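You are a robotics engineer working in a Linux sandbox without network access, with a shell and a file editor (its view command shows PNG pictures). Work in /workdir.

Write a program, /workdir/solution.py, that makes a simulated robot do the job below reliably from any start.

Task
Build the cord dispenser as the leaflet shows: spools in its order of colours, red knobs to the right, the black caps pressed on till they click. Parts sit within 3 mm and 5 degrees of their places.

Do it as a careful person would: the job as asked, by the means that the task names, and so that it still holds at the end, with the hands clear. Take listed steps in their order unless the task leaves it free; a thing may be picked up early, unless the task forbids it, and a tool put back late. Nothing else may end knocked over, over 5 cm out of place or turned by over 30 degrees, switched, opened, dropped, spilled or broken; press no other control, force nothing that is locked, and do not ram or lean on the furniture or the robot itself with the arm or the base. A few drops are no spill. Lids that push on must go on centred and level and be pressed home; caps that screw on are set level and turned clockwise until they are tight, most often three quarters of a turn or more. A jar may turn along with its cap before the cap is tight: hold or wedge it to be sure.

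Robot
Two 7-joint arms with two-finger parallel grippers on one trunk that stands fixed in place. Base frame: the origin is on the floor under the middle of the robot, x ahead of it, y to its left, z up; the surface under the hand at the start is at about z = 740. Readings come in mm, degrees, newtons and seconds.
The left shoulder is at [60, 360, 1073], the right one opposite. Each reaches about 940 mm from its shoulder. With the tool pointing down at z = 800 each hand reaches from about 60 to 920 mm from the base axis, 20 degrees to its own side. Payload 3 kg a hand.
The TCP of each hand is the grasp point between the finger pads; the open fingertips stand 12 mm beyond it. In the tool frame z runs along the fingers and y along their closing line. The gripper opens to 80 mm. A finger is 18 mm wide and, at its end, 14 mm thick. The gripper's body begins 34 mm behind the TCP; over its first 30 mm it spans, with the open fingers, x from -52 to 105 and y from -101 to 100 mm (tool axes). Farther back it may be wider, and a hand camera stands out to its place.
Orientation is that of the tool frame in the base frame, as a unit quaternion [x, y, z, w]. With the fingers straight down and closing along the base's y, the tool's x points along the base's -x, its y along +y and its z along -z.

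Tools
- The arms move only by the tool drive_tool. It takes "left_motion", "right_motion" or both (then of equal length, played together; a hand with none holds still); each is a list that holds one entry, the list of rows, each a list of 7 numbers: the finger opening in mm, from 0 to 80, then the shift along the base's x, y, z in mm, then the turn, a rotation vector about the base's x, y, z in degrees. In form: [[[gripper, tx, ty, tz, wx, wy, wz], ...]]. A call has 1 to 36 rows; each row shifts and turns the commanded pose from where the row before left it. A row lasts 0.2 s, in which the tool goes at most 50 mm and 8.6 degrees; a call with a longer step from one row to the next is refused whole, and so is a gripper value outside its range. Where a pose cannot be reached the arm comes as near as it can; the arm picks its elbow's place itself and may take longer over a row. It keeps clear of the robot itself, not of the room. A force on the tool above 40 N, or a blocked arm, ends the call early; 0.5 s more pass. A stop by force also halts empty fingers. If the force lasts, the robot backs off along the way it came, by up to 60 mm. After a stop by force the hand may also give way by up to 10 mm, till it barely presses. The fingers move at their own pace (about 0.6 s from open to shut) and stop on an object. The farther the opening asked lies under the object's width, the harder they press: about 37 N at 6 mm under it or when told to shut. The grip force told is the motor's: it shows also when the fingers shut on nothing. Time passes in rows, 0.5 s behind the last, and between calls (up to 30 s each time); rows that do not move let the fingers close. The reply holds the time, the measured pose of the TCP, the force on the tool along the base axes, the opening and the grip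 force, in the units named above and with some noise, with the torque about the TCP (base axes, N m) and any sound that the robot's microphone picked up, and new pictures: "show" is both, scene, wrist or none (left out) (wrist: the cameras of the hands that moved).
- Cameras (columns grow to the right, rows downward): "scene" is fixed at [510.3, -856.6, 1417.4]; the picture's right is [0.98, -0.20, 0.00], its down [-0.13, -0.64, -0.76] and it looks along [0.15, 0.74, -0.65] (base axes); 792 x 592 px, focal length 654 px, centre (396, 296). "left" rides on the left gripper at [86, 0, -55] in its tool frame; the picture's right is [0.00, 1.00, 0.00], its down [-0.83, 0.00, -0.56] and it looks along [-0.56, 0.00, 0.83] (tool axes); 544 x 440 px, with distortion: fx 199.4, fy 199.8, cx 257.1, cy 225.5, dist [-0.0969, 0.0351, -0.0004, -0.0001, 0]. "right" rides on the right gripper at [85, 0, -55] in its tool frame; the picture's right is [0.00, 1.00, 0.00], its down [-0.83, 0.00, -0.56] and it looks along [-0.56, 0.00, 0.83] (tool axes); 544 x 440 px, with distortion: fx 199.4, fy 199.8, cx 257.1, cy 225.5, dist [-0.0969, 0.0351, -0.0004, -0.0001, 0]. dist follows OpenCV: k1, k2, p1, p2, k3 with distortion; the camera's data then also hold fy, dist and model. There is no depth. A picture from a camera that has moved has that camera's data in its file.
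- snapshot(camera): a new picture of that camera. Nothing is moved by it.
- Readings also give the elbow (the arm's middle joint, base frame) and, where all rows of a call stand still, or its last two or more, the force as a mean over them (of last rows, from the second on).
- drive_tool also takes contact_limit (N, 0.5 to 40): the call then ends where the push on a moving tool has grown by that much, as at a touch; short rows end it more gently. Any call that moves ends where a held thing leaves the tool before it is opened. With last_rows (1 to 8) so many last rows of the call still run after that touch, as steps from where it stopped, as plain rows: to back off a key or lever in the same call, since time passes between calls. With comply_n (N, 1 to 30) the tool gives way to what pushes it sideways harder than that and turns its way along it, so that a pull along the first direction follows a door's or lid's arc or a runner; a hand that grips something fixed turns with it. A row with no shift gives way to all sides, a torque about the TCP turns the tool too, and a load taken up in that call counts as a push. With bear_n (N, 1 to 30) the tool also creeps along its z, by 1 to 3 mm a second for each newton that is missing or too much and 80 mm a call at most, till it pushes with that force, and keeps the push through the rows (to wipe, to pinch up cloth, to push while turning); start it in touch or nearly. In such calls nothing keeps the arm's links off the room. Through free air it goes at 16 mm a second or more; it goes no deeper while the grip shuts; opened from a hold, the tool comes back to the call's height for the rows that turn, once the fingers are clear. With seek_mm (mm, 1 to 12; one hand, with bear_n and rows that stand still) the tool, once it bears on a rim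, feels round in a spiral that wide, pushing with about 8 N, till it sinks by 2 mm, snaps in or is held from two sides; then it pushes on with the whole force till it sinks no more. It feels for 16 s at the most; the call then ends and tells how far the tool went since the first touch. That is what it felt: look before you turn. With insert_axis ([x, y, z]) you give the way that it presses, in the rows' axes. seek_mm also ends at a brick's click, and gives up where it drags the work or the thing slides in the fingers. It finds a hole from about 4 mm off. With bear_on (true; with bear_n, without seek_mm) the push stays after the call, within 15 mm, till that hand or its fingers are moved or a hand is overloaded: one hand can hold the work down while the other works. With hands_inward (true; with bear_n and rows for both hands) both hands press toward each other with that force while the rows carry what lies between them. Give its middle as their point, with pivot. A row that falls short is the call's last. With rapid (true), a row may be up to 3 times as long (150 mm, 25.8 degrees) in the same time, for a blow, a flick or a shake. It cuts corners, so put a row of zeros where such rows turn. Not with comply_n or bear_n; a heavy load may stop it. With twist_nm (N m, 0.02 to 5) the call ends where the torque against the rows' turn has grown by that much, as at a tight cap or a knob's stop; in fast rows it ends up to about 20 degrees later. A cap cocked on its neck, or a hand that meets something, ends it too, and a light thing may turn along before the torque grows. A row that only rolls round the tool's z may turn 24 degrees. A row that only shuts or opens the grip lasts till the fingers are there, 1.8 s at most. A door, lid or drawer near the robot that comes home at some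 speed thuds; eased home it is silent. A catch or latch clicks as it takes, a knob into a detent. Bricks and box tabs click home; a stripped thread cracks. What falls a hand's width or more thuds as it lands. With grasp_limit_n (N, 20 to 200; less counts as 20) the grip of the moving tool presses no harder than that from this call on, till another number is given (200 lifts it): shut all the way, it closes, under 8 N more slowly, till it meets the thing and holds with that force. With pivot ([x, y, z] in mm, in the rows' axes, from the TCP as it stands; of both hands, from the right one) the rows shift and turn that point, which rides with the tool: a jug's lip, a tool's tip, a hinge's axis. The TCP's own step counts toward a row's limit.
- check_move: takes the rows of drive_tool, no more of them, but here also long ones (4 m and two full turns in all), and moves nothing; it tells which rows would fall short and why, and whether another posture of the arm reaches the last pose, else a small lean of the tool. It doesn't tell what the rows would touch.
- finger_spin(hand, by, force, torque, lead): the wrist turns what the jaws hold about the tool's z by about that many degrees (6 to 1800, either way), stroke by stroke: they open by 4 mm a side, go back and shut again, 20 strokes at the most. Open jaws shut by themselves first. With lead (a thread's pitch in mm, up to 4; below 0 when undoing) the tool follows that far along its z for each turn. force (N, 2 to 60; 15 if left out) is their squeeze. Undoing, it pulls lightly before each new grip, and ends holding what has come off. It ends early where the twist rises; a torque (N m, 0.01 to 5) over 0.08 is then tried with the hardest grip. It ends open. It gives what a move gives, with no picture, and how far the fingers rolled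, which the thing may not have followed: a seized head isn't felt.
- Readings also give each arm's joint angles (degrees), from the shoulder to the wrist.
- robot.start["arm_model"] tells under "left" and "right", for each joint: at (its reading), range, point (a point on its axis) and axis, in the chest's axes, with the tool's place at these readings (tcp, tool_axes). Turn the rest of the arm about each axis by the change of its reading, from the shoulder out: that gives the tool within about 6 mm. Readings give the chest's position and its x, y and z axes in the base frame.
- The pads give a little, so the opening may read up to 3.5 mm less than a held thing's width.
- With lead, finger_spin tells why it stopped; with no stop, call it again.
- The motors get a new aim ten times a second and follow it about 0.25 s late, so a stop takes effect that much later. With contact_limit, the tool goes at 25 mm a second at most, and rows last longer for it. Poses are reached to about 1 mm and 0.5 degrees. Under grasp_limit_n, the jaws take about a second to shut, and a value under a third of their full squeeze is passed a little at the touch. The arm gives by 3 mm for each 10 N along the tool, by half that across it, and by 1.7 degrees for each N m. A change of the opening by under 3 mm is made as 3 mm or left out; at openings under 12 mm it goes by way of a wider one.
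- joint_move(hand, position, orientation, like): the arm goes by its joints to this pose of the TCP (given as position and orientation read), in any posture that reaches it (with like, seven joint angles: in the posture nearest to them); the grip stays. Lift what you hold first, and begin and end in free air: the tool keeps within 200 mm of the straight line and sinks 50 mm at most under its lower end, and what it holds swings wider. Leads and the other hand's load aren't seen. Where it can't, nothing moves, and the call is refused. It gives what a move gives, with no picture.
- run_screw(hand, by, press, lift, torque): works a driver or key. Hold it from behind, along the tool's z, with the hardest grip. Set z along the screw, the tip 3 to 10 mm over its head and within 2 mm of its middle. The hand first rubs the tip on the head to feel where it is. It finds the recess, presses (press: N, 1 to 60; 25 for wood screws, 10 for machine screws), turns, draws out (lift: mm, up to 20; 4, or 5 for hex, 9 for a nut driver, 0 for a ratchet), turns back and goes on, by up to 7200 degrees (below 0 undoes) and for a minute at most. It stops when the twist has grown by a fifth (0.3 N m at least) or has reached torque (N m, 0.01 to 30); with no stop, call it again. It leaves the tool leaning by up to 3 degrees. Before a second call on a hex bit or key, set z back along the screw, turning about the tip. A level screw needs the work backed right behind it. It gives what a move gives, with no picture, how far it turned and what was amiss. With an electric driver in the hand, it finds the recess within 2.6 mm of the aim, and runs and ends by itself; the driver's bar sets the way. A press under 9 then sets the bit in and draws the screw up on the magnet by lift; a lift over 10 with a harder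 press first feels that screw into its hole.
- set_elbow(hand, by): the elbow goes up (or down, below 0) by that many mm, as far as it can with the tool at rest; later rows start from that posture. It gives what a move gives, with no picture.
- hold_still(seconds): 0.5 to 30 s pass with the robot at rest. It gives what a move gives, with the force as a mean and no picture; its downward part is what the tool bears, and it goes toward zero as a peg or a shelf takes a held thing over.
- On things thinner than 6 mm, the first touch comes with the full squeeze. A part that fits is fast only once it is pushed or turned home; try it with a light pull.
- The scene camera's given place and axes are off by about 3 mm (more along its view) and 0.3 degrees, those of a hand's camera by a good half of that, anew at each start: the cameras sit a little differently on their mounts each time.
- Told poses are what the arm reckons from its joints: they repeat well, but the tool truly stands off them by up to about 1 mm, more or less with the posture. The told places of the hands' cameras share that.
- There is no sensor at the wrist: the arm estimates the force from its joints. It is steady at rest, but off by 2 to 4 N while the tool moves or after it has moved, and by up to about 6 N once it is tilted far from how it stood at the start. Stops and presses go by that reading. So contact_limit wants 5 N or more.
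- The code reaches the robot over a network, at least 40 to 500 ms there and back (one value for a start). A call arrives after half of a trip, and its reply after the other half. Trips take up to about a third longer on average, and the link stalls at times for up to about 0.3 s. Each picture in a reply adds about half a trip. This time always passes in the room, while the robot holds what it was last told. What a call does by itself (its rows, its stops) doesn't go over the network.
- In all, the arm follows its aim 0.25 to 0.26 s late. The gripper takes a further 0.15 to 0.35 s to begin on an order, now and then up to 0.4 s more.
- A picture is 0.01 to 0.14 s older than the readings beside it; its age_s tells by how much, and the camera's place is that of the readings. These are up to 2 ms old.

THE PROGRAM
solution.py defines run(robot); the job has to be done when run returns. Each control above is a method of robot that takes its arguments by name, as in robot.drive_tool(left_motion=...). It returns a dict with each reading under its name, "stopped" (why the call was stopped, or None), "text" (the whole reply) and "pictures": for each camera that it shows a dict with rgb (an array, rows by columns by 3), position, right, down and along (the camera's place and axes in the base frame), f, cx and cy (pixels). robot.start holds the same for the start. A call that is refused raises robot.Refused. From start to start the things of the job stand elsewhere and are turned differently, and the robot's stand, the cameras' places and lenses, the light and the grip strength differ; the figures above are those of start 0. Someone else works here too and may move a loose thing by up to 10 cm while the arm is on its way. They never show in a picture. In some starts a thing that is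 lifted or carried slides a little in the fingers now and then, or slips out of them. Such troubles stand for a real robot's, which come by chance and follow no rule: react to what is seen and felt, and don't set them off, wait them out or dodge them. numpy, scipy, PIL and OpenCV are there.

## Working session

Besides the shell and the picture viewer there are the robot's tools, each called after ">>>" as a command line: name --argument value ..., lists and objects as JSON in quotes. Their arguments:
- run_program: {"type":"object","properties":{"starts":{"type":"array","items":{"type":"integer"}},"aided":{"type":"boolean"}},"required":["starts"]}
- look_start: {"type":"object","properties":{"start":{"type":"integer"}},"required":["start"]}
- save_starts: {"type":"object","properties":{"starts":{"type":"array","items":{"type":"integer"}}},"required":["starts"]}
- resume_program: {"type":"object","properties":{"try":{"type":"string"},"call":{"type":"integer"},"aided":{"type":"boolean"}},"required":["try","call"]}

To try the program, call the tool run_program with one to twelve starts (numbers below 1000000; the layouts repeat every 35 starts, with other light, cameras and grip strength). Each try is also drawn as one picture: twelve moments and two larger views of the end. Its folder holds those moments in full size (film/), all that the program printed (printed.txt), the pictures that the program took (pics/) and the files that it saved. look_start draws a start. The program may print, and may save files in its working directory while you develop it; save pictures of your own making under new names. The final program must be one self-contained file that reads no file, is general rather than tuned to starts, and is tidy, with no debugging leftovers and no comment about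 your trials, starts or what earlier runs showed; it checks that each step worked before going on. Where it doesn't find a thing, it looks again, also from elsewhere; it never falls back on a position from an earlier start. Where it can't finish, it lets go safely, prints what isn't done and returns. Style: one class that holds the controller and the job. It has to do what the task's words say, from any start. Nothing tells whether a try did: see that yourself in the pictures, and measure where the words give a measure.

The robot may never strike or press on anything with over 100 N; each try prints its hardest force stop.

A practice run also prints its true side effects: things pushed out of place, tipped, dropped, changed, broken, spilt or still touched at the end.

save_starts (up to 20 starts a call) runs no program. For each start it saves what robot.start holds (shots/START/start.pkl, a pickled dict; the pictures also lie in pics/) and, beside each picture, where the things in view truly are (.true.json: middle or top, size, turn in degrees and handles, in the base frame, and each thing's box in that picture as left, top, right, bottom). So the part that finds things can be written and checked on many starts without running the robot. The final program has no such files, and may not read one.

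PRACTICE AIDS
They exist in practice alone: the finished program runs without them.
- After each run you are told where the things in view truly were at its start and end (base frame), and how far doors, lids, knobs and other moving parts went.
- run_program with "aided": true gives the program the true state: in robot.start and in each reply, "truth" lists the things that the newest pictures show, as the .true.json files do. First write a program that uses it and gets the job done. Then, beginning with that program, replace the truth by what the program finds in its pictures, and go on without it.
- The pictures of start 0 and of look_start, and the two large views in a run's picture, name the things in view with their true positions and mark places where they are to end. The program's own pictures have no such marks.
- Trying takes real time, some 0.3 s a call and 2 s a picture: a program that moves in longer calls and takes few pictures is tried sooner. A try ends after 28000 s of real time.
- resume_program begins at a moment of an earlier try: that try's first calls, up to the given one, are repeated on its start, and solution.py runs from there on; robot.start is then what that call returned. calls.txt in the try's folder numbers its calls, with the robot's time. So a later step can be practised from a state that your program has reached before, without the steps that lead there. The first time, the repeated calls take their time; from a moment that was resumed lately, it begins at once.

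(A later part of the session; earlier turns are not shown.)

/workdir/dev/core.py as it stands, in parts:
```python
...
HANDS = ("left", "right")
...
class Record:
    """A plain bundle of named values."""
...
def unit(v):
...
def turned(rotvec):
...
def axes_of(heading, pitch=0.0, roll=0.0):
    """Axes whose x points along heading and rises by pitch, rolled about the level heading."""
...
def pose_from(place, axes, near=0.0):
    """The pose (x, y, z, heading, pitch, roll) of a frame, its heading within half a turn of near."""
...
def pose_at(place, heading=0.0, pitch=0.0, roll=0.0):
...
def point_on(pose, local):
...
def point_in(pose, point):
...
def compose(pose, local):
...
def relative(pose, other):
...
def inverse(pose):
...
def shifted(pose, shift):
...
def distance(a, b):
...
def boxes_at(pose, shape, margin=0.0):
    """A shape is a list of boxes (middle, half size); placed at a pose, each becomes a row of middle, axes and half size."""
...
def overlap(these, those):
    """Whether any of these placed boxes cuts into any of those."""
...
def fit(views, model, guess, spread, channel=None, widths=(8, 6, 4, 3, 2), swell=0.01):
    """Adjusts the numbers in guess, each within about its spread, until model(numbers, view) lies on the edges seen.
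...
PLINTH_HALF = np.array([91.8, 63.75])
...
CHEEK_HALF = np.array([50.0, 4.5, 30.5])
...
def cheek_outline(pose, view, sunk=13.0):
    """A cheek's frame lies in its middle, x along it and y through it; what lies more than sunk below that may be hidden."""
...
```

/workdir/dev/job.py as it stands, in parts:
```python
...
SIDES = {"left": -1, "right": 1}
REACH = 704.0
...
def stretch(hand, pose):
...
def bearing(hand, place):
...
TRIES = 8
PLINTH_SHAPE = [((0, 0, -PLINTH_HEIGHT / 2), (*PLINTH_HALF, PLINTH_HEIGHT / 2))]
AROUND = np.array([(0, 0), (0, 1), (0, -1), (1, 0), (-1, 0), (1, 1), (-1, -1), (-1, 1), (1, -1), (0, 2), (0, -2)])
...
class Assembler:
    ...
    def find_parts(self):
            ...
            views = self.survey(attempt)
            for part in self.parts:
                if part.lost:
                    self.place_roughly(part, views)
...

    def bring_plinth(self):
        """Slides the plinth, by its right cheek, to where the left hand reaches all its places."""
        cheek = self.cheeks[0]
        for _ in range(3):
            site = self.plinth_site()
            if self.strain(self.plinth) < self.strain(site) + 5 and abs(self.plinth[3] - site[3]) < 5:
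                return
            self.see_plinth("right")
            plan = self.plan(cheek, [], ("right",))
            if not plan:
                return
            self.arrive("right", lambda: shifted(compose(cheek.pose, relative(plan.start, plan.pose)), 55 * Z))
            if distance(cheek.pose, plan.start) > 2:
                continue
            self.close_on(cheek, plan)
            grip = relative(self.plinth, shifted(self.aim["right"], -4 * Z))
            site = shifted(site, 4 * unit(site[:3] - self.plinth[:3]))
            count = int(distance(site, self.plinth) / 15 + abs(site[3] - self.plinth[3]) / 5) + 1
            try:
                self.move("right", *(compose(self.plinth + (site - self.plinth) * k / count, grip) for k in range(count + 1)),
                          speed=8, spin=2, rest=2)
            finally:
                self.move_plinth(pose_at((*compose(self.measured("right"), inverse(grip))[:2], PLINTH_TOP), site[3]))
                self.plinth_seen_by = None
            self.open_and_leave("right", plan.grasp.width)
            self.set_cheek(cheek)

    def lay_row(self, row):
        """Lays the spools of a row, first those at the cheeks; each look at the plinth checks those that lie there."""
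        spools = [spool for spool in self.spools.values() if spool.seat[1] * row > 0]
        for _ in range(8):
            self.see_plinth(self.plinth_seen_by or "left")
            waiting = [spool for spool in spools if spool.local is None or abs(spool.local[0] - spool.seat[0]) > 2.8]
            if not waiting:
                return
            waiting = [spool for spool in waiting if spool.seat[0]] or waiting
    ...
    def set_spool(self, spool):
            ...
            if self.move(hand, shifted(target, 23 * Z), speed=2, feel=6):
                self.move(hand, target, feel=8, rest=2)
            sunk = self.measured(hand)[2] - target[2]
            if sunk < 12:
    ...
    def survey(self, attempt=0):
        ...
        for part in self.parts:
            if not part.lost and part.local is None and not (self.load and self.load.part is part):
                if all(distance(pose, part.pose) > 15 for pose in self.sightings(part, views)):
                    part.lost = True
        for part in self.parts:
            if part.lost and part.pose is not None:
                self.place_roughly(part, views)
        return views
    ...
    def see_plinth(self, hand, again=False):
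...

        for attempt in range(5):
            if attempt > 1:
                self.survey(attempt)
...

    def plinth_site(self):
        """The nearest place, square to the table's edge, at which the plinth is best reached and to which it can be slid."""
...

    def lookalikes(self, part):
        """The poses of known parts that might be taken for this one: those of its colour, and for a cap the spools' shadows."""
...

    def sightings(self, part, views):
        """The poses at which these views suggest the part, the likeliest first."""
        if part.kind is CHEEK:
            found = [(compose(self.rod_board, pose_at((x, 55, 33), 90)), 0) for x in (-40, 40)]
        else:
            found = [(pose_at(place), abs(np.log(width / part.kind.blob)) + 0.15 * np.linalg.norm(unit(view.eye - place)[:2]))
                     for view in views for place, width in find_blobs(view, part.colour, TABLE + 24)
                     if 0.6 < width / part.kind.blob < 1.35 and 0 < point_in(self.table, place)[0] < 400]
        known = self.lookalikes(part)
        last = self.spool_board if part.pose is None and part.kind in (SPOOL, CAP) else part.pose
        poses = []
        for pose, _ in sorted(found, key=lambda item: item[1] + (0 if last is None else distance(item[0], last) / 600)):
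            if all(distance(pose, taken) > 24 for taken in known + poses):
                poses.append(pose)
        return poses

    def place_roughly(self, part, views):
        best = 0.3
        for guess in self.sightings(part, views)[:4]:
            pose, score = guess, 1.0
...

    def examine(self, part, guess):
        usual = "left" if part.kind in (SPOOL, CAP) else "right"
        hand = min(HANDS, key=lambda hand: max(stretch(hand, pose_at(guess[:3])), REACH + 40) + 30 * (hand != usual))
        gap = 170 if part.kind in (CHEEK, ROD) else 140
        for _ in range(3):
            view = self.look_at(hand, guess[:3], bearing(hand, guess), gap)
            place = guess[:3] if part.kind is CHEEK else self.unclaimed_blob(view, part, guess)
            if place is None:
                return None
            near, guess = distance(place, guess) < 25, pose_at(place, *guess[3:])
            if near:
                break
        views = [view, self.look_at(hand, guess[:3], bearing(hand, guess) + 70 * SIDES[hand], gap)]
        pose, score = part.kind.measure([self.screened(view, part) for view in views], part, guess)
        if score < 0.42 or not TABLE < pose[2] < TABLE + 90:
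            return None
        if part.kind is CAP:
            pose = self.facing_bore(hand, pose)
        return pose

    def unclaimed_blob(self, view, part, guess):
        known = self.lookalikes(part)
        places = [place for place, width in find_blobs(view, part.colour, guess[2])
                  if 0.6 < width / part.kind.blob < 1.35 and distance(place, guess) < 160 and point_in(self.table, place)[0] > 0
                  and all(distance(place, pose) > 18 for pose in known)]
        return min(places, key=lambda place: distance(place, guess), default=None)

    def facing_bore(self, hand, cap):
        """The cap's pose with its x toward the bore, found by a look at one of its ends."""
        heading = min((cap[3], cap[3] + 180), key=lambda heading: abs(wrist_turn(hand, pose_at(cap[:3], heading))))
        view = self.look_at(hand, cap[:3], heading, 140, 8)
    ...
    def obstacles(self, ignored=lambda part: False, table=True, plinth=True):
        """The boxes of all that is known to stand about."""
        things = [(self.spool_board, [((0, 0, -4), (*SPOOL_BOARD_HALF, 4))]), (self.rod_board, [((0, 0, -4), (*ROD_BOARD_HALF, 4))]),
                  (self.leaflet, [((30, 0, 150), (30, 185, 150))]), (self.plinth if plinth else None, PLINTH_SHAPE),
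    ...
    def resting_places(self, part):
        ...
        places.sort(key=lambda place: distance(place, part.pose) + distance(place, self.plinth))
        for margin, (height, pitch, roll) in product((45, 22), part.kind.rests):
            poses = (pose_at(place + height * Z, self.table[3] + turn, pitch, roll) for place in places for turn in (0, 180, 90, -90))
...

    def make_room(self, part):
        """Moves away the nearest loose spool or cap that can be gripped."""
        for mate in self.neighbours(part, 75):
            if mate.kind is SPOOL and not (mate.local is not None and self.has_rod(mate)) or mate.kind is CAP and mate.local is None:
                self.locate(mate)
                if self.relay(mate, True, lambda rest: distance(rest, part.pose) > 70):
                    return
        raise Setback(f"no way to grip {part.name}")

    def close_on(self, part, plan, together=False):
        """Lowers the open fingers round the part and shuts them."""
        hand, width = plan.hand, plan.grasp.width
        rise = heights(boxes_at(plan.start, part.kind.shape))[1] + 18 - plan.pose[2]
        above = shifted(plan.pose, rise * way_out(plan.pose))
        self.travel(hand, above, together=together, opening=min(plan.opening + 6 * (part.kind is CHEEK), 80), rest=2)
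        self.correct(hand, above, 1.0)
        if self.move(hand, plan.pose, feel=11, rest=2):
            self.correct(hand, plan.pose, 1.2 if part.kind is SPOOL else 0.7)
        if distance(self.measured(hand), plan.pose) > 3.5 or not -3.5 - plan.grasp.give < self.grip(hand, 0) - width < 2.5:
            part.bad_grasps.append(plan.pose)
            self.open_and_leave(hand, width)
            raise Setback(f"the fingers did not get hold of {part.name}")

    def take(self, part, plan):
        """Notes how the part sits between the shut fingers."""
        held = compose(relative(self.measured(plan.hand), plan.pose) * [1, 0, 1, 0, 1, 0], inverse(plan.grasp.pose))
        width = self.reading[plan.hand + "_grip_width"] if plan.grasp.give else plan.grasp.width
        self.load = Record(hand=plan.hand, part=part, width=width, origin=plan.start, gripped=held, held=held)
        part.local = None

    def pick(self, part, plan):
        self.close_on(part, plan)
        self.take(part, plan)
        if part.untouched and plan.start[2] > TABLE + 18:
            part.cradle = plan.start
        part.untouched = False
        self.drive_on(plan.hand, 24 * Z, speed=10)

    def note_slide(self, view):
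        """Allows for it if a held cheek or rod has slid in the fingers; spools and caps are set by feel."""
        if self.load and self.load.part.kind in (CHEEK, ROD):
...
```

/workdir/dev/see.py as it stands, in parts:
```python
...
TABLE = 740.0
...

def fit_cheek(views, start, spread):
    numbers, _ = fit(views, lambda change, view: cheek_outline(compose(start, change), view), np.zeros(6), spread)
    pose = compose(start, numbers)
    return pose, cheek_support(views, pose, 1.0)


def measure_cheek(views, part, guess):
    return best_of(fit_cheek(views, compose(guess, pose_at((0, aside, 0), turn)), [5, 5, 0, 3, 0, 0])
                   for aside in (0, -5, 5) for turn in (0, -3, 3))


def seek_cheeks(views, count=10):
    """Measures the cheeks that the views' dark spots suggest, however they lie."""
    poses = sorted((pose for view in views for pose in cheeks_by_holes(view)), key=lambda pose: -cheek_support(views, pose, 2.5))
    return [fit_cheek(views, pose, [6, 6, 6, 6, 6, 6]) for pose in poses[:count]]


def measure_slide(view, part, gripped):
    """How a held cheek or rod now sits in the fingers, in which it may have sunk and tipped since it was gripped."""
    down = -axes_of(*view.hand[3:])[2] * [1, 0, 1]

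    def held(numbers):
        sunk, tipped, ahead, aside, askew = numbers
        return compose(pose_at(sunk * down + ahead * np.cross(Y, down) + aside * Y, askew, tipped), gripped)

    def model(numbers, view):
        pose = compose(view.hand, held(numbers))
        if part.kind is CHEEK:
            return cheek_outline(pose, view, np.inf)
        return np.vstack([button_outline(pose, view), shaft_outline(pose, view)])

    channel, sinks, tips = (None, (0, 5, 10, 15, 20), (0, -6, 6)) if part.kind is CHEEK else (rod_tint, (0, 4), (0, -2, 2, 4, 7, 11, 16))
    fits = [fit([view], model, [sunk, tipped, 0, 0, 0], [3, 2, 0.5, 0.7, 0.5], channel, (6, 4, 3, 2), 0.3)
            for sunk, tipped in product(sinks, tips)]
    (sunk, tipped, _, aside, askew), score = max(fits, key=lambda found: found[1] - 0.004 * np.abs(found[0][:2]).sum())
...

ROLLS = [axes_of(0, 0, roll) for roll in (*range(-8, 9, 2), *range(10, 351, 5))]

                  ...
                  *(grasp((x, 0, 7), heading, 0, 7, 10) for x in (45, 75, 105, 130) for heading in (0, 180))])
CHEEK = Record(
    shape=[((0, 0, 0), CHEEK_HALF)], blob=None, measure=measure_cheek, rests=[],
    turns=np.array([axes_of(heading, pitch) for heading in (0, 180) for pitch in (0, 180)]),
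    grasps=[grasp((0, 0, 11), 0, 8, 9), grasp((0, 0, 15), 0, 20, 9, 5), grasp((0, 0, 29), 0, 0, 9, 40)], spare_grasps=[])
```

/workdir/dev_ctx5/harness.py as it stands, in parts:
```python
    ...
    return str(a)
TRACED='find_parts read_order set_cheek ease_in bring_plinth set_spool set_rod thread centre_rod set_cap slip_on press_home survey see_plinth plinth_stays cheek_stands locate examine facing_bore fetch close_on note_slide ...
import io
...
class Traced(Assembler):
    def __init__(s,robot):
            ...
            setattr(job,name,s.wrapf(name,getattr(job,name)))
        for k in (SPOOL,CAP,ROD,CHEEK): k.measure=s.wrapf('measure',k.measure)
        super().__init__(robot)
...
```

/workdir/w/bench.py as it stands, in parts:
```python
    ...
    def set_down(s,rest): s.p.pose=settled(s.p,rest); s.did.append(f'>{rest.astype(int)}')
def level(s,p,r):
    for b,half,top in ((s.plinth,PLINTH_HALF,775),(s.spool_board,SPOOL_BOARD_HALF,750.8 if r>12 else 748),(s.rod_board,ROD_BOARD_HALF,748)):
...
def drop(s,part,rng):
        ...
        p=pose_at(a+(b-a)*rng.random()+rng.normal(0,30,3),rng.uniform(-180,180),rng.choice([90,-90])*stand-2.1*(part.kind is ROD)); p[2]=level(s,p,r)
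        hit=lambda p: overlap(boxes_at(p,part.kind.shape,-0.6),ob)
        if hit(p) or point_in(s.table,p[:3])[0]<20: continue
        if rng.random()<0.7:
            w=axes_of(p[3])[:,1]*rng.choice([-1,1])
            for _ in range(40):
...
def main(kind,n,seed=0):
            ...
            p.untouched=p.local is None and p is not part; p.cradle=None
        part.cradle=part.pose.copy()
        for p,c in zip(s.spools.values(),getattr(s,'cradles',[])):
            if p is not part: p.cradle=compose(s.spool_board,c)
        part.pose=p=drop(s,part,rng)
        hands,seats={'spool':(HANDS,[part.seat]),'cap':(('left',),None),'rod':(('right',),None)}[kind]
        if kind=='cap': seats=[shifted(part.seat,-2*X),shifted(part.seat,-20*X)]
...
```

```bash
cd /workdir/w && python3 - <<'E'
from ed import *
between('see.py','def fit_cheek','def measure_slide','''def fit_cheek(views, start, spread):
    def changed(numbers):
        return pose_from(start[:3] + numbers[:3], axes_of(*numbers[3:]) @ axes_of(*start[3:]), start[3])

    pose = changed(fit(views, lambda numbers, view: cheek_outline(changed(numbers), view), np.zeros(6), spread)[0])
    return pose, cheek_support(views, pose, 1.0)


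def squared(pose):
    """A box that is found nearly square to the table is just that."""
    axes = axes_of(*pose[3:])
    nearest = np.abs(axes[2]).argmax()
    lean = np.degrees(np.cross(axes[:, nearest] * np.sign(axes[2, nearest]), Z))
    return pose_from(pose[:3], turned(lean) @ axes, pose[3]) if np.linalg.norm(lean) < 3 else pose


def seek_cheeks(views, known, count=10):
    """Measures the cheeks, other than the known ones, that the views' dark spots suggest, however they lie."""
    def new(pose):
        return all(distance(pose, taken) > 15 for taken in known)

    poses = [pose for view in views for pose in cheeks_by_holes(view) if new(pose)]
    poses.sort(key=lambda pose: -cheek_support(views, pose, 2.5))
    return [(squared(pose), score) for pose, score in (fit_cheek(views, pose, [6] * 6) for pose in poses[:count]) if new(pose)]


def measure_cheek(views, guess, known):
    pose, score = best_of(fit_cheek(views, compose(guess, pose_at((0, aside, 0), turn)), [5, 5, 0, 3, 0, 0])
                          for aside in (0, -5, 5) for turn in (0, -3, 3))
    others = [fit_cheek(views, pose, [3] * 6)] + (seek_cheeks(views, known) if score < 0.75 else [])
    return best_of([(pose, score), *((squared(pose), score - 0.05) for pose, score in others)])


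''')
between('see.py','CHEEK = Record(','spare_grasps=[])','''CHEEK = Record(
    shape=[((0, 0, 0), CHEEK_HALF)], rests=[(30.5, 0, 0), (50, 90, 0), (4.5, 0, 90)],
    turns=np.array([axes_of(heading, pitch) for heading in (0, 180) for pitch in (0, 180)]),
    grasps=[grasp((0, 0, 11), 0, 8, 9), grasp((0, 0, 15), 0, 20, 9, 5), grasp((0, 0, 29), 0, 0, 9, 40)],
    spare_grasps=[grasp((28, 0, 14), 0, -45, 9, 30), grasp((-28, 0, 14), 0, 45, 9, 30),
                  *(grasp((x, 0, 22), 0, pitch, 9, 20) for x in (-30, 30) for pitch in (-20, 0, 20)),
                  *(over_cheek(x, pitch) for x, pitch in ((0, 0), (0, -20), (0, 20), (32, 0), (-32, 0), (32, -36), (32, -48)))],
    ''')
sub('see.py','''    spare_grasps=[])''','@@')
sub('see.py',''',
@@''',')')
sub('see.py','''ROLLS = [''','''def over_cheek(along, pitch):
    """A grasp across the width of a cheek that lies flat, the fingertips just clear of the table."""
    rise = 12.3 * np.cos(np.radians(pitch)) + 9.3 * np.sin(np.radians(abs(pitch))) - 3.8
    return Record(pose=relative(pose_at((0, 0, 0), 0, 0, 90), pose_at((along, 0, rise), 0, pitch)), width=61, penalty=0, give=0)


ROLLS = [''')

# job: cheeks
between('job.py','    def sightings','    def place_roughly','''    def sightings(self, part, views):
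        """The poses at which these views suggest the part, the likeliest first."""
        known = self.lookalikes(part)
        if part.kind is CHEEK:
            found = [(compose(self.rod_board, holder), 0.3) for holder in HOLDERS]
            if part.lost and part.pose is not None:
                found += [(pose, 1 - score) for view in views for pose, score in seek_cheeks([view], known, 5) if score > 0.7]
        else:
            found = [(pose_at(place), abs(np.log(width / part.kind.blob)) + 0.15 * np.linalg.norm(unit(view.eye - place)[:2]))
                     for view in views for place, width in find_blobs(view, part.colour, TABLE + 24)
                     if 0.6 < width / part.kind.blob < 1.35 and 0 < point_in(self.table, place)[0] < 400]
        last = self.spool_board if part.pose is None and part.kind in (SPOOL, CAP) else part.pose
        poses = []
        for pose, _ in sorted(found, key=lambda item: item[1] + (0 if last is None else distance(item[0], last) / 600)):
            if all(distance(pose, taken) > 24 for taken in known + poses):
                poses.append(pose)
        return poses

''')
between('job.py','    def examine(self','    def unclaimed_blob','''    def examine(self, part, guess):
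        """The part's pose as measured from two sides; None if it is not near the guess."""
        usual = "left" if part.kind in (SPOOL, CAP) else "right"
        hand = min(HANDS, key=lambda hand: max(stretch(hand, pose_at(guess[:3])), REACH + 40) + 30 * (hand != usual))

        def look(turn):
            gap = 170 if part.kind in (CHEEK, ROD) else 140
            return self.screened(self.look_at(hand, guess[:3], bearing(hand, guess) + turn * SIDES[hand], gap), part)

        if part.kind is CHEEK:
            for _ in range(2):
                pose, score = measure_cheek([look(0), look(70)], guess, self.lookalikes(part))
                if score < 0.6 or distance(pose, guess) < 50:
                    break
                guess = pose
            return pose if score > 0.6 else None
        for _ in range(3):
            view = look(0)
            place = self.unclaimed_blob(view, part, guess)
            if place is None:
                return None
            near, guess = distance(place, guess) < 25, pose_at(place, *guess[3:])
            if near:
                break
        pose, score = part.kind.measure([view, look(70)], part, guess)
        if score < 0.42 or not TABLE < pose[2] < TABLE + 90:
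            return None
        return self.facing_bore(hand, pose) if part.kind is CAP else pose

''')
sub('job.py','''            if not part.lost and part.local is None and not (self.load and self.load.part is part):
                if all(distance(pose, part.pose) > 15 for pose in self.sightings(part, views)):
                    part.lost = True
        for part in self.parts:
            if part.lost and part.pose is not None:
                self.place_roughly(part, views)''','''            if part.local is None and (part.untouched or part.kind is not CHEEK):
                if all(distance(pose, part.pose) > 15 for pose in self.sightings(part, views)):
                    part.lost = True
        for part in self.parts:
            if part.lost and part.pose is not None and (part.untouched or part.kind is not CHEEK):
                self.place_roughly(part, views)''')
sub('job.py','''        for part in self.parts:
            if part.local is None and (part.untouched''','''        for part in self.standing():
            if part.local is None and (part.untouched''')
sub('job.py','''PLINTH_SHAPE = [''','''HOLDERS = [pose_at((x, 55, 33.2), 90) for x in (-40, 40)]
SPOOL_BOARD_SHAPE = [((0, 0, -4), (*SPOOL_BOARD_HALF, 4))]
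ROD_BOARD_SHAPE = [((0, 0, -4), (*ROD_BOARD_HALF, 4)), *(((*holder[:2], 9), (12, 58, 9)) for holder in HOLDERS)]
PLINTH_SHAPE = [''')
sub('job.py','''[(self.spool_board, [((0, 0, -4), (*SPOOL_BOARD_HALF, 4))]), (self.rod_board, [((0, 0, -4), (*ROD_BOARD_HALF, 4))]),''','''[(self.spool_board, SPOOL_BOARD_SHAPE), (self.rod_board, ROD_BOARD_SHAPE),''')
sub('job.py','if part.untouched and plan.start[2] > TABLE + 18:','if part.untouched and part.kind is not CHEEK and plan.start[2] > TABLE + 18:')
sub('job.py','''            self.move(hand, target, feel=8, rest=2)
        self.let_go(settled''','''            self.move(hand, shifted(target, -Z), feel=8, rest=2)
        self.let_go(settled''')
sub('job.py','''        for margin, (height, pitch, roll) in product((45, 22), part.kind.rests):''','''        for (height, pitch, roll), margin in product(part.kind.rests, (45, 22)):''')
sub('job.py','for attempt in range(5):\n            if attempt or not located','for attempt in range(7):\n            if attempt or not located')

between('job.py','    def bring_plinth','    def lay_row','''    def bring_plinth(self):
        """Slides the plinth to where the left hand reaches all its places."""
        for _ in range(3):
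            site = self.plinth_site()
            if self.strain(self.plinth) < self.strain(site) + 5 and abs(self.plinth[3] - site[3]) < 5:
                return
            self.slide_plinth(site)

    def slide_plinth(self, site):
        """Takes the plinth by its right cheek and slides it toward the site."""
        cheek = self.cheeks[0]
        self.see_plinth("right")
        plan = self.plan(cheek, [], ("right",), tight=True)
        if not plan:
            return
        self.arrive("right", lambda: shifted(compose(cheek.pose, relative(plan.start, plan.pose)), 55 * Z))
        if distance(cheek.pose, plan.start) > 2:
            return
        self.close_on(cheek, plan)
        grip = relative(self.plinth, shifted(self.aim["right"], -4 * Z))
        site = shifted(site, 4 * unit(site[:3] - self.plinth[:3]))
        count = int(distance(site, self.plinth) / 15 + abs(site[3] - self.plinth[3]) / 5) + 1
        try:
            self.move("right", *(compose(self.plinth + (site - self.plinth) * k / count, grip) for k in range(count + 1)),
                      speed=8, spin=2, rest=2)
        finally:
            self.move_plinth(pose_at((*compose(self.measured("right"), inverse(grip))[:2], PLINTH_TOP), site[3]))
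            self.plinth_seen_by = None
        self.open_and_leave("right", plan.grasp.width)
        if any(rod.local is not None for rod in self.rods):
            self.see_plinth("right")
        else:
            self.set_cheek(cheek)

''')
between('job.py','    def plinth_site','    def lookalikes','''    def plinth_sites(self, cost):
        """The places, square to the table's edge, to which the plinth can be slid, in the order of their cost."""
        sites = [pose_at((*point_on(self.table, (x, y, 0))[:2], PLINTH_TOP), self.table[3] - 90)
                 for x in np.arange(PLINTH_HALF[1] + 14, 280, 6) for y in np.arange(-300, 150, 6)]
        others = self.obstacles(lambda part: part.local is not None, table=False, plinth=False)
        for site in sorted(sites, key=cost):
            if not any(overlap(boxes_at(self.plinth + (site - self.plinth) * share, PLINTH_SHAPE, margin), others)
                       for share, margin in ((1, 13), (0.75, 5), (0.5, 3), (0.25, 0))):
                yield site

    def plinth_site(self):
        """The nearest place at which the plinth is best reached."""
        return next(self.plinth_sites(lambda site: self.strain(site) + 0.03 * distance(site, self.plinth)), self.plinth)

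''')
between('job.py','    def make_room','    def close_on','''    def make_room(self, part):
        """Gives the fingers room round a part: slides it clear, or moves a loose neighbour or else the plinth away."""
        if part.kind is CHEEK and self.slide_clear(part):
            return
        for mate in self.neighbours(part, 75):
            if mate.kind is SPOOL and not (mate.local is not None and self.has_rod(mate)) or mate.kind is CAP and mate.local is None:
                self.locate(mate)
                if self.relay(mate, True, lambda rest: distance(rest, part.pose) > 70):
                    return
        if self.cheeks[0].local is not None and part.pose[2] < PLINTH_TOP and distance(part.pose, self.plinth) < 220:
            away = shifted(self.plinth, 75 * unit((self.plinth - part.pose)[:3] * [1, 1, 0]))
            self.slide_plinth(next(self.plinth_sites(lambda site: distance(site, away)), self.plinth))
            self.locate(part)
            if self.relay(part, True, lambda rest: distance(rest, part.pose) > 70):
                return self.bring_plinth()
        raise Setback(f"no way to grip {part.name}")

    def slide_clear(self, cheek):
        """Presses the fingertips on a cheek that lies on its side, and slides it to an open place, if there is one."""
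        along, face, _ = axes_of(*cheek.pose[3:]).T
        heading, obstacles = np.degrees(np.arctan2(along[1], along[0])), self.obstacles(lambda mate: mate is cheek, table=False)
        options = []
        for length, way in product(range(30, 181, 15), range(0, 360, 10)) if abs(face[2]) > 0.8 else ():
            shift = length * axes_of(heading + way)[:, 0]
            end = pose_at((*(cheek.pose[:3] + shift)[:2], TABLE + CHEEK_HALF[1]), heading, 0, 90)
            if point_in(self.table, end[:3])[0] > 45 and not overlap(boxes_at(end, [((0, 0, 0), CHEEK_HALF + (5, 0, 22))]), obstacles):
                rubs = sum(overlap(boxes_at(shifted(cheek.pose, share * shift), CHEEK.shape, margin), obstacles)
                           for share, margin in product((0.2, 0.4, 0.6, 0.8), (-4, -1.5, 1)))
                options.append((length + 30 * rubs, shift, end))
        for (_, shift, end), hand, turn in product(sorted(options, key=lambda option: option[0]), reversed(HANDS), (90, -90)):
            start = pose_at(cheek.pose[:3] + 18 * Z, heading + turn)
            way = [shifted(start, share * shift) for share in (0, 0.33, 0.67, 1)]
            if all(stretch(hand, pose) < REACH and abs(wrist_turn(hand, pose)) < 150
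                   and not overlap(boxes_at(pose, hand_shape(20)), obstacles) for pose in way):
                self.travel(hand, shifted(start, 15 * Z), opening=20, rest=2)
                self.move(hand, shifted(start, -8 * Z), feel=7)
                self.drive({hand: self.rows(hand, [], rest=3) + self.rows(hand, [shifted(self.aim[hand], shift)], 6)}, bear_n=14)
                self.aim[hand], cheek.pose = self.measured(hand), end
                self.drive_on(hand, 45 * Z, speed=10)
                return True
        return False

''')
E
sed -i 's/for k in (SPOOL,CAP,ROD,CHEEK): k.measure/for k in (SPOOL,CAP,ROD): k.measure/; s/for name in (.measure_slide.,):/for name in ("measure_slide","measure_cheek"):/; s/press_down finish cheek_error/press_down finish cheek_error make_room slide_clear slide_plinth/' ../dev/harness.py
tail -22 ../dev/see.py
python3 - <<'E'
s=open('/workdir/w/bench.py').read()
s=s.replace("def level(s","""    def slide_plinth(s,site): s.did+=['plinth',str((site-s.plinth)[:2].astype(int))]; s.move_plinth(site)
    def travel(s,hand,pose,**k): s.aim[hand]=pose
    def move(s,*a,**k): pass
    def drive(s,*a,**k): s.did+=['drag',str(sum(np.array(r[1:3]) for r,_ in list(a[0].values())[0]).astype(int))]
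    def measured(s,hand): return s.aim[hand]
def level(s""")
s=s.replace("        hit=lambda","""        if part.kind is CHEEK:
            flat=rng.random()<0.7; r=4.5 if flat else 30.5; p=pose_at(p[:3],part.pose[3]+rng.normal(0,15),0,90*flat); p[2]=level(s,p,r)
        hit=lambda""")
s=s.replace("'rod':(('right',),None)}","'rod':(('right',),None),'cheek':(('right','left'),[part.seat])}")
s=s.replace("w=axes_of(p[3])[:,1]*rng.choice([-1,1])","w=axes_of(p[3])[:,1]*rng.choice([-1,1])*(0.3 if part.kind is CHEEK else 1)")
s=s.replace("        part.cradle=part.pose.copy()","        part.cradle=part.pose.copy() if kind!='cheek' else None").replace("if p is not part: p.cradle","if p is not part and kind=='spool': p.cradle")
open('/workdir/w/bench.py','w').write(s)
E
python3 bench.py cheek 16 -v | cut -c1-330
```

```text
                  *(grasp((x, 0, 9), 0, 0, 29, 45) for x in (-22, 22))])
CAP = Record(
    shape=[((0, 0, 0), (9, 10, 10))], blob=19, measure=measure_cap, rests=[(10, 0, 0), (13.2, 30, 0), (13.2, -30, 0)],
    turns=np.array(ROLLS),
    grasps=[grasp((-1, 0, 8.3), 0, 0, 20), grasp((-1, 0, 8.3), 180, 0, 20, 15),
            *(slanted(10, heading, pitch, 20, 10) for heading in (0, 180) for pitch in (-45, 45))],
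    spare_grasps=[*(slanted(8.3, heading, 0, 18, 15) for heading in (-90, 90)),
                  *(slanted(9, heading, pitch, 20, 15) for heading in (0, 180) for pitch in (-90, -20, 20)),
                  *(slanted(9, heading, pitch, 26, 45, 8) for heading in range(0, 360, 15) if heading % 90 for pitch in (0, -20))])
ROD = Record(
    shape=[((0, 0, 0), (9, 10, 10)), ((94, 0, 0), (85, 3.5, 3.5))], blob=19, measure=measure_rod, rests=[(10, -2.1, 0)],
    turns=np.array(ROLLS),
    grasps=[grasp((-7, 0, 3), 180, -50, 20), grasp((-7, 0, 3.5), 180, -42, 20, 25), grasp((0, 0, 5), 180, -10, 20, 40)],
    spare_grasps=[grasp((-5, 0, 7.5), 180, -50, 20), grasp((0, 0, 8), 0, 0, 20, 10),
                  *(grasp((x, 0, 7), heading, 0, 7, 10) for x in (45, 75, 105, 130) for heading in (0, 180))])
CHEEK = Record(
    shape=[((0, 0, 0), CHEEK_HALF)], rests=[(30.5, 0, 0), (50, 90, 0), (4.5, 0, 90)],
    turns=np.array([axes_of(heading, pitch) for heading in (0, 180) for pitch in (0, 180)]),
    grasps=[grasp((0, 0, 11), 0, 8, 9), grasp((0, 0, 15), 0, 20, 9, 5), grasp((0, 0, 29), 0, 0, 9, 40)],
    spare_grasps=[grasp((28, 0, 14), 0, -45, 9, 30), grasp((-28, 0, 14), 0, 45, 9, 30),
                  *(grasp((x, 0, 22), 0, pitch, 9, 20) for x in (-30, 30) for pitch in (-20, 0, 20)),
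                  *(over_cheek(x, pitch) for x, pitch in ((0, 0), (0, -20), (0, 20), (32, 0), (-32, 0), (32, -36), (32, -48)))])
0 033_start4 30 the left cheek [ 759.3 -210.4  744.5    3.4    0.    90. ] plinth [139.5  98.4] board [328.4 -32.7] ok2 lef:r[-32   0   0   0] >[ 790 -175  744   90    0   90] lef:r[ 32   0 -48   0] >[ 790 -175  790   90   90    0] lef:r[ 28  14   0 -45] 1.8s
1 033_start5 33 the left cheek [700.3  14.  779.5  -0.    0.   90. ] plinth [-72.5  37.8] board [156.  -39.7] ok1 lef:r[ 32   0 -48   0] >[ 775 -175  790   90   90    0] lef:r[ 28  14   0 -45] 1.5s
2 033_start8 33 the left cheek [ 779.6 -209.   744.5   22.3    0.    90. ] plinth [184.9  96.9] board [379.  -10.4] FAIL drag [ 9 28] lef:r[-32   0   0   0] >[ 790 -560  744    0    0   90] lef:r[-32   0   0   0] >[ 755 -175  744    0    0   90] lef:r[-32   0   0   0] >[ 5.2s
3 033_start9 8 the right cheek [ 850.7 -283.3  778.5   32.     0.     0. ] plinth [205.  125.7] board [453.3  60.7] ok0 rig:r[ 0 11  0  8] 0.0s
4 033_start10 31 the left cheek [671.1 -60.  805.5 -10.3   0.    0. ] plinth [26.5 -7.4] board [230.  -68.9] ok0 lef:r[ 0 11  0  8] 0.0s
5 033_start11 33 the left cheek [678.   14.9 779.5   5.5   0.   90. ] plinth [-84.9  14.7] board [ 105.1 -112. ] ok1 lef:r[ 32   0 -48   0] >[ 790 -175  790   90   90    0] lef:r[ 28  14   0 -45] 1.4s
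6 033_start12 7 the right cheek [ 719.7 -264.2  779.5   16.7    0.    90. ] plinth [71.7 21.9] board [334.2 -20.3] ok2 rig:r[ 0  0 20  0] >[600 245 744   0   0  90] rig:l[ 32   0 -48   0] >[600 210 790   0  90   0] rig:r[ 28  14   0 -45] 2.4s
7 033_start4 30 the left cheek [ 752.1 -190.8  770.5   23.     0.     0. ] plinth [119.9  90.9] board [308.8 -39.9] ok0 lef:r[ 0 11  0  8] 0.0s
8 033_start5 33 the left cheek [659.3 -57.5 779.5 -19.6   0.   90. ] plinth [-0.6 -2.6] board [227.5 -80.7] ok1 lef:r[ 32   0 -48   0] >[ 775 -175  790   90   90    0] lef:r[ 28  14   0 -45] 1.6s
9 033_start8 33 the left cheek [ 859.6 -253.4  778.5   28.     0.     0. ] plinth [228.5 177.4] board [423.4  69.6] ok0 lef:r[ 0 11  0  8] 0.0s
10 033_start9 8 the right cheek [ 717.9 -139.5  779.5   23.3    0.    90. ] plinth [ 81.9 -26.5] board [309.5 -72.1] ok1 rig:l[ 32   0 -48   0] >[ 685 -210  790    0   90    0] rig:r[ 28  14   0 -45] 1.3s
11 033_start10 31 the left cheek [719.9  -9.3 805.5  -8.2   0.    0. ] plinth [-24.6  40.9] board [179.3 -20.1] ok0 lef:r[ 0 11  0  8] 0.0s
12 033_start11 8 the right cheek [ 811.6 -325.5  752.5   -7.2    0.    90. ] plinth [147.1 115.2] board [445.5  21.6] FAIL  0.1s
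13 033_start12 49 the left cheek [ 720.8 -304.7  744.5   20.     0.    90. ] plinth [184.9 109.7] board [374.7 -19.2] ok2 lef:r[32  0  0  0] >[ 775 -245  744    0    0   90] lef:r[ 32   0 -36   0] >[ 775 -245  790    0   90    0] lef:r[ 28  14   0 -45] 1.9s
14 033_start4 30 the left cheek [ 750.2 -220.2  744.5   -8.1    0.    90. ] plinth [149.4  89.4] board [338.2 -41.8] ok2 lef:r[-32   0   0   0] >[ 790 -175  744   90    0   90] lef:r[ 32   0 -48   0] >[ 790 -175  790   90   90    0] lef:r[ 28  14   0 -45] 2.0s
15 033_start5 33 the left cheek [624.4  -1.8 779.5 -14.9   0.   90. ] plinth [-56. -38.] board [ 171.8 -115.6] ok1 lef:r[ 32   0 -48   0] >[ 775 -175  790   90   90    0] lef:r[ 28  14   0 -45] 1.6s
Counter({'ok1': 5, 'ok0': 5, 'ok2': 4, 'FAIL': 2}) 21s
```

```bash
cd /workdir/w && python3 - <<'E'
from ed import *
between('job.py','        for (_, shift, end), hand, turn in product','        return False\n\n    def close_on','''        options.sort(key=lambda option: option[0])
        for (_, shift, end), hand, pitch, turn in product(options[:40], reversed(HANDS), (0, -22, 22), range(0, 360, 45)):
            start = pose_at(cheek.pose[:3] + 20 * Z, heading + turn, pitch)
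            if all(stretch(hand, pose) < REACH and abs(wrist_turn(hand, pose)) < 150
                   and not overlap(boxes_at(pose, hand_shape(0)), obstacles)
                   for pose in (shifted(start, share * shift) for share in (0, 0.33, 0.67, 1))):
                self.travel(hand, shifted(start, 15 * Z), opening=0, rest=2)
                self.move(hand, shifted(start, -10 * Z), feel=7)
                self.drive({hand: self.rows(hand, [], rest=3) + self.rows(hand, [shifted(self.aim[hand], shift)], 6)}, bear_n=14)
                self.aim[hand], cheek.pose = self.measured(hand), end
                self.drive_on(hand, 45 * Z, speed=10)
                return True
''')
between('job.py','    def resting_places','    def neighbours','''    def stances(self, part, place, rests):
        return [pose_at((*place[:2], TABLE + height), self.table[3] + turn, pitch, roll)
                for height, pitch, roll in rests for turn in (0, 180, 90, -90)]

    def resting_places(self, part):
        """Free poses in which the part can be left to be gripped anew: empty cradles, then open places on the table."""
        cradles = [mate.cradle for mate in self.parts if mate.kind is part.kind and mate.cradle is not None]
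        yield from sorted((cradle for cradle in cradles if all(distance(cradle, mate.pose) > 35 for mate in self.standing())),
                          key=lambda cradle: distance(cradle, part.pose))
        obstacles = self.obstacles(lambda mate: mate is part, table=False)
        places = [point_on(self.table, (x, y, 0)) for x in range(70, 330, 35) for y in range(-560, 360, 35)]
        places = [place for place in places if min(stretch(hand, pose_at(place)) for hand in HANDS) < REACH - 10]
        places.sort(key=lambda place: distance(place, part.pose) + distance(place, self.plinth))
        for rest, margin in product(part.kind.rests, (45, 22)):
            poses = (pose for place in places for pose in self.stances(part, place, [rest]))
            yield from islice((pose for pose in poses if not overlap(boxes_at(pose, part.kind.shape, margin), obstacles)), 60)

    def relay(self, part, tight, useful):
        """Takes the part to a useful resting place, if it can."""
        grips = self.grips(part, part.pose, sorted(HANDS, key=lambda hand: stretch(hand, pose_at(part.pose[:3]))), tight)
        for rest in self.resting_places(part) if grips else ():
            grip = self.best_grip(part, grips, [rest])
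            if grip and useful(settled(part, rest)):
                self.pick(part, grip)
                self.set_down(rest)
                return True
        return False

    def fetch(self, part, hands, seats, located=False):
        """Picks the part up so that it can go to these poses on the plinth; if need be, it first moves it or its neighbours."""
        def leads_on(rest):
            return self.plan(part, goals, hands, rest, tight=tight)

        def turns_over(rest):
            grips = self.grips(part, rest, HANDS, tight=True)
            return any(self.best_grip(part, grips, [stance]) and leads_on(settled(part, stance))
                       for stance in self.stances(part, rest, part.kind.rests))

        for attempt in range(7):
            if attempt or not located:
                self.locate(part)
            goals = [compose(self.plinth, seat) for seat in seats]
            if not self.plan(part, goals, hands) and self.plan(part, goals, hands, hopeful=True):
                for mate in self.neighbours(part, 130):
                    if mate.rough:
                        self.locate(mate)
            for tight in (False, True):
                grip = self.plan(part, goals, hands, tight=tight)
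                if grip:
                    self.pick(part, grip)
                    return grip.hand
                if self.relay(part, tight, leads_on):
                    break
            else:
                if not self.relay(part, True, turns_over):
                    self.make_room(part)
        raise Setback(f"no way to grip {part.name}")

''')
between('job.py','    def plan(self','    def stances','''    def plan(self, part, goals, hands, start=None, **options):
        """The best grip that takes the part from start, or from where it lies, straight to the goals."""
        grips = [grip for grip in self.grips(part, part.pose if start is None else start, hands, **options) if not grip.grasp.give]
        return self.best_grip(part, grips, goals) if goals else next(iter(grips), None)

''')
E
python3 bench.py cheek 40 | cut -c1-330;  python3 bench.py spool 60 | cut -c1-330; python3 bench.py cap 40 | cut -c1-330; python3 bench.py rod 30 | cut -c1-330
```

```text
Counter({'ok0': 17, 'ok2': 11, 'ok1': 9, 'ok3': 3}) 22s
23 033_start8 71 the purple spool [ 772.8  -24.5  754.5 -125.2    0.     0. ] plinth [  0.5 115.1] board [194.5 -17.2] FAIL plinth [-27   0] 1.7s
58 033_start8 86 the blue spool [938.3 271.6 754.5  33.2   0.    0. ] plinth [-298.3  250. ] board [-101.6  148.3] FAIL  0.6s
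Counter({'ok0': 35, 'ok1': 21, 'FAIL': 2, 'ok2': 2}) 92s
1 033_start5 219 the second cap [ 671.5   76.4  749.  -169.8   90.     0. ] plinth [-208.4   15.7] board [ 93.6 -68.5] FAIL plinth [ -6 -73] 3.6s
Counter({'ok1': 22, 'ok0': 15, 'FAIL': 1, 'ok4': 1, 'ok3': 1}) 61s
Counter({'ok1': 19, 'ok0': 6, 'ok3': 3, 'ok2': 2}) 13s
```

```bash
cd /workdir/w && cat > cheekrun.py <<'E'
import sys,random
sys.path.insert(0,'/workdir/dev')
import harness
from harness import *
class Done(Exception): pass
class T(Traced):
    patience=7
    def build(s):
        s.drops={p.name:random.uniform(0.2,0.95) for p in s.cheeks}
        try: super().build()
        except Done: pass
    def lay_row(s,row): raise Done
def run(robot): random.seed(int(robot.start['pictures']['left']['rgb'].sum())); harness.run(robot,T)
E
cp cheekrun.py ../solution.py
```

```text
(no output)
```

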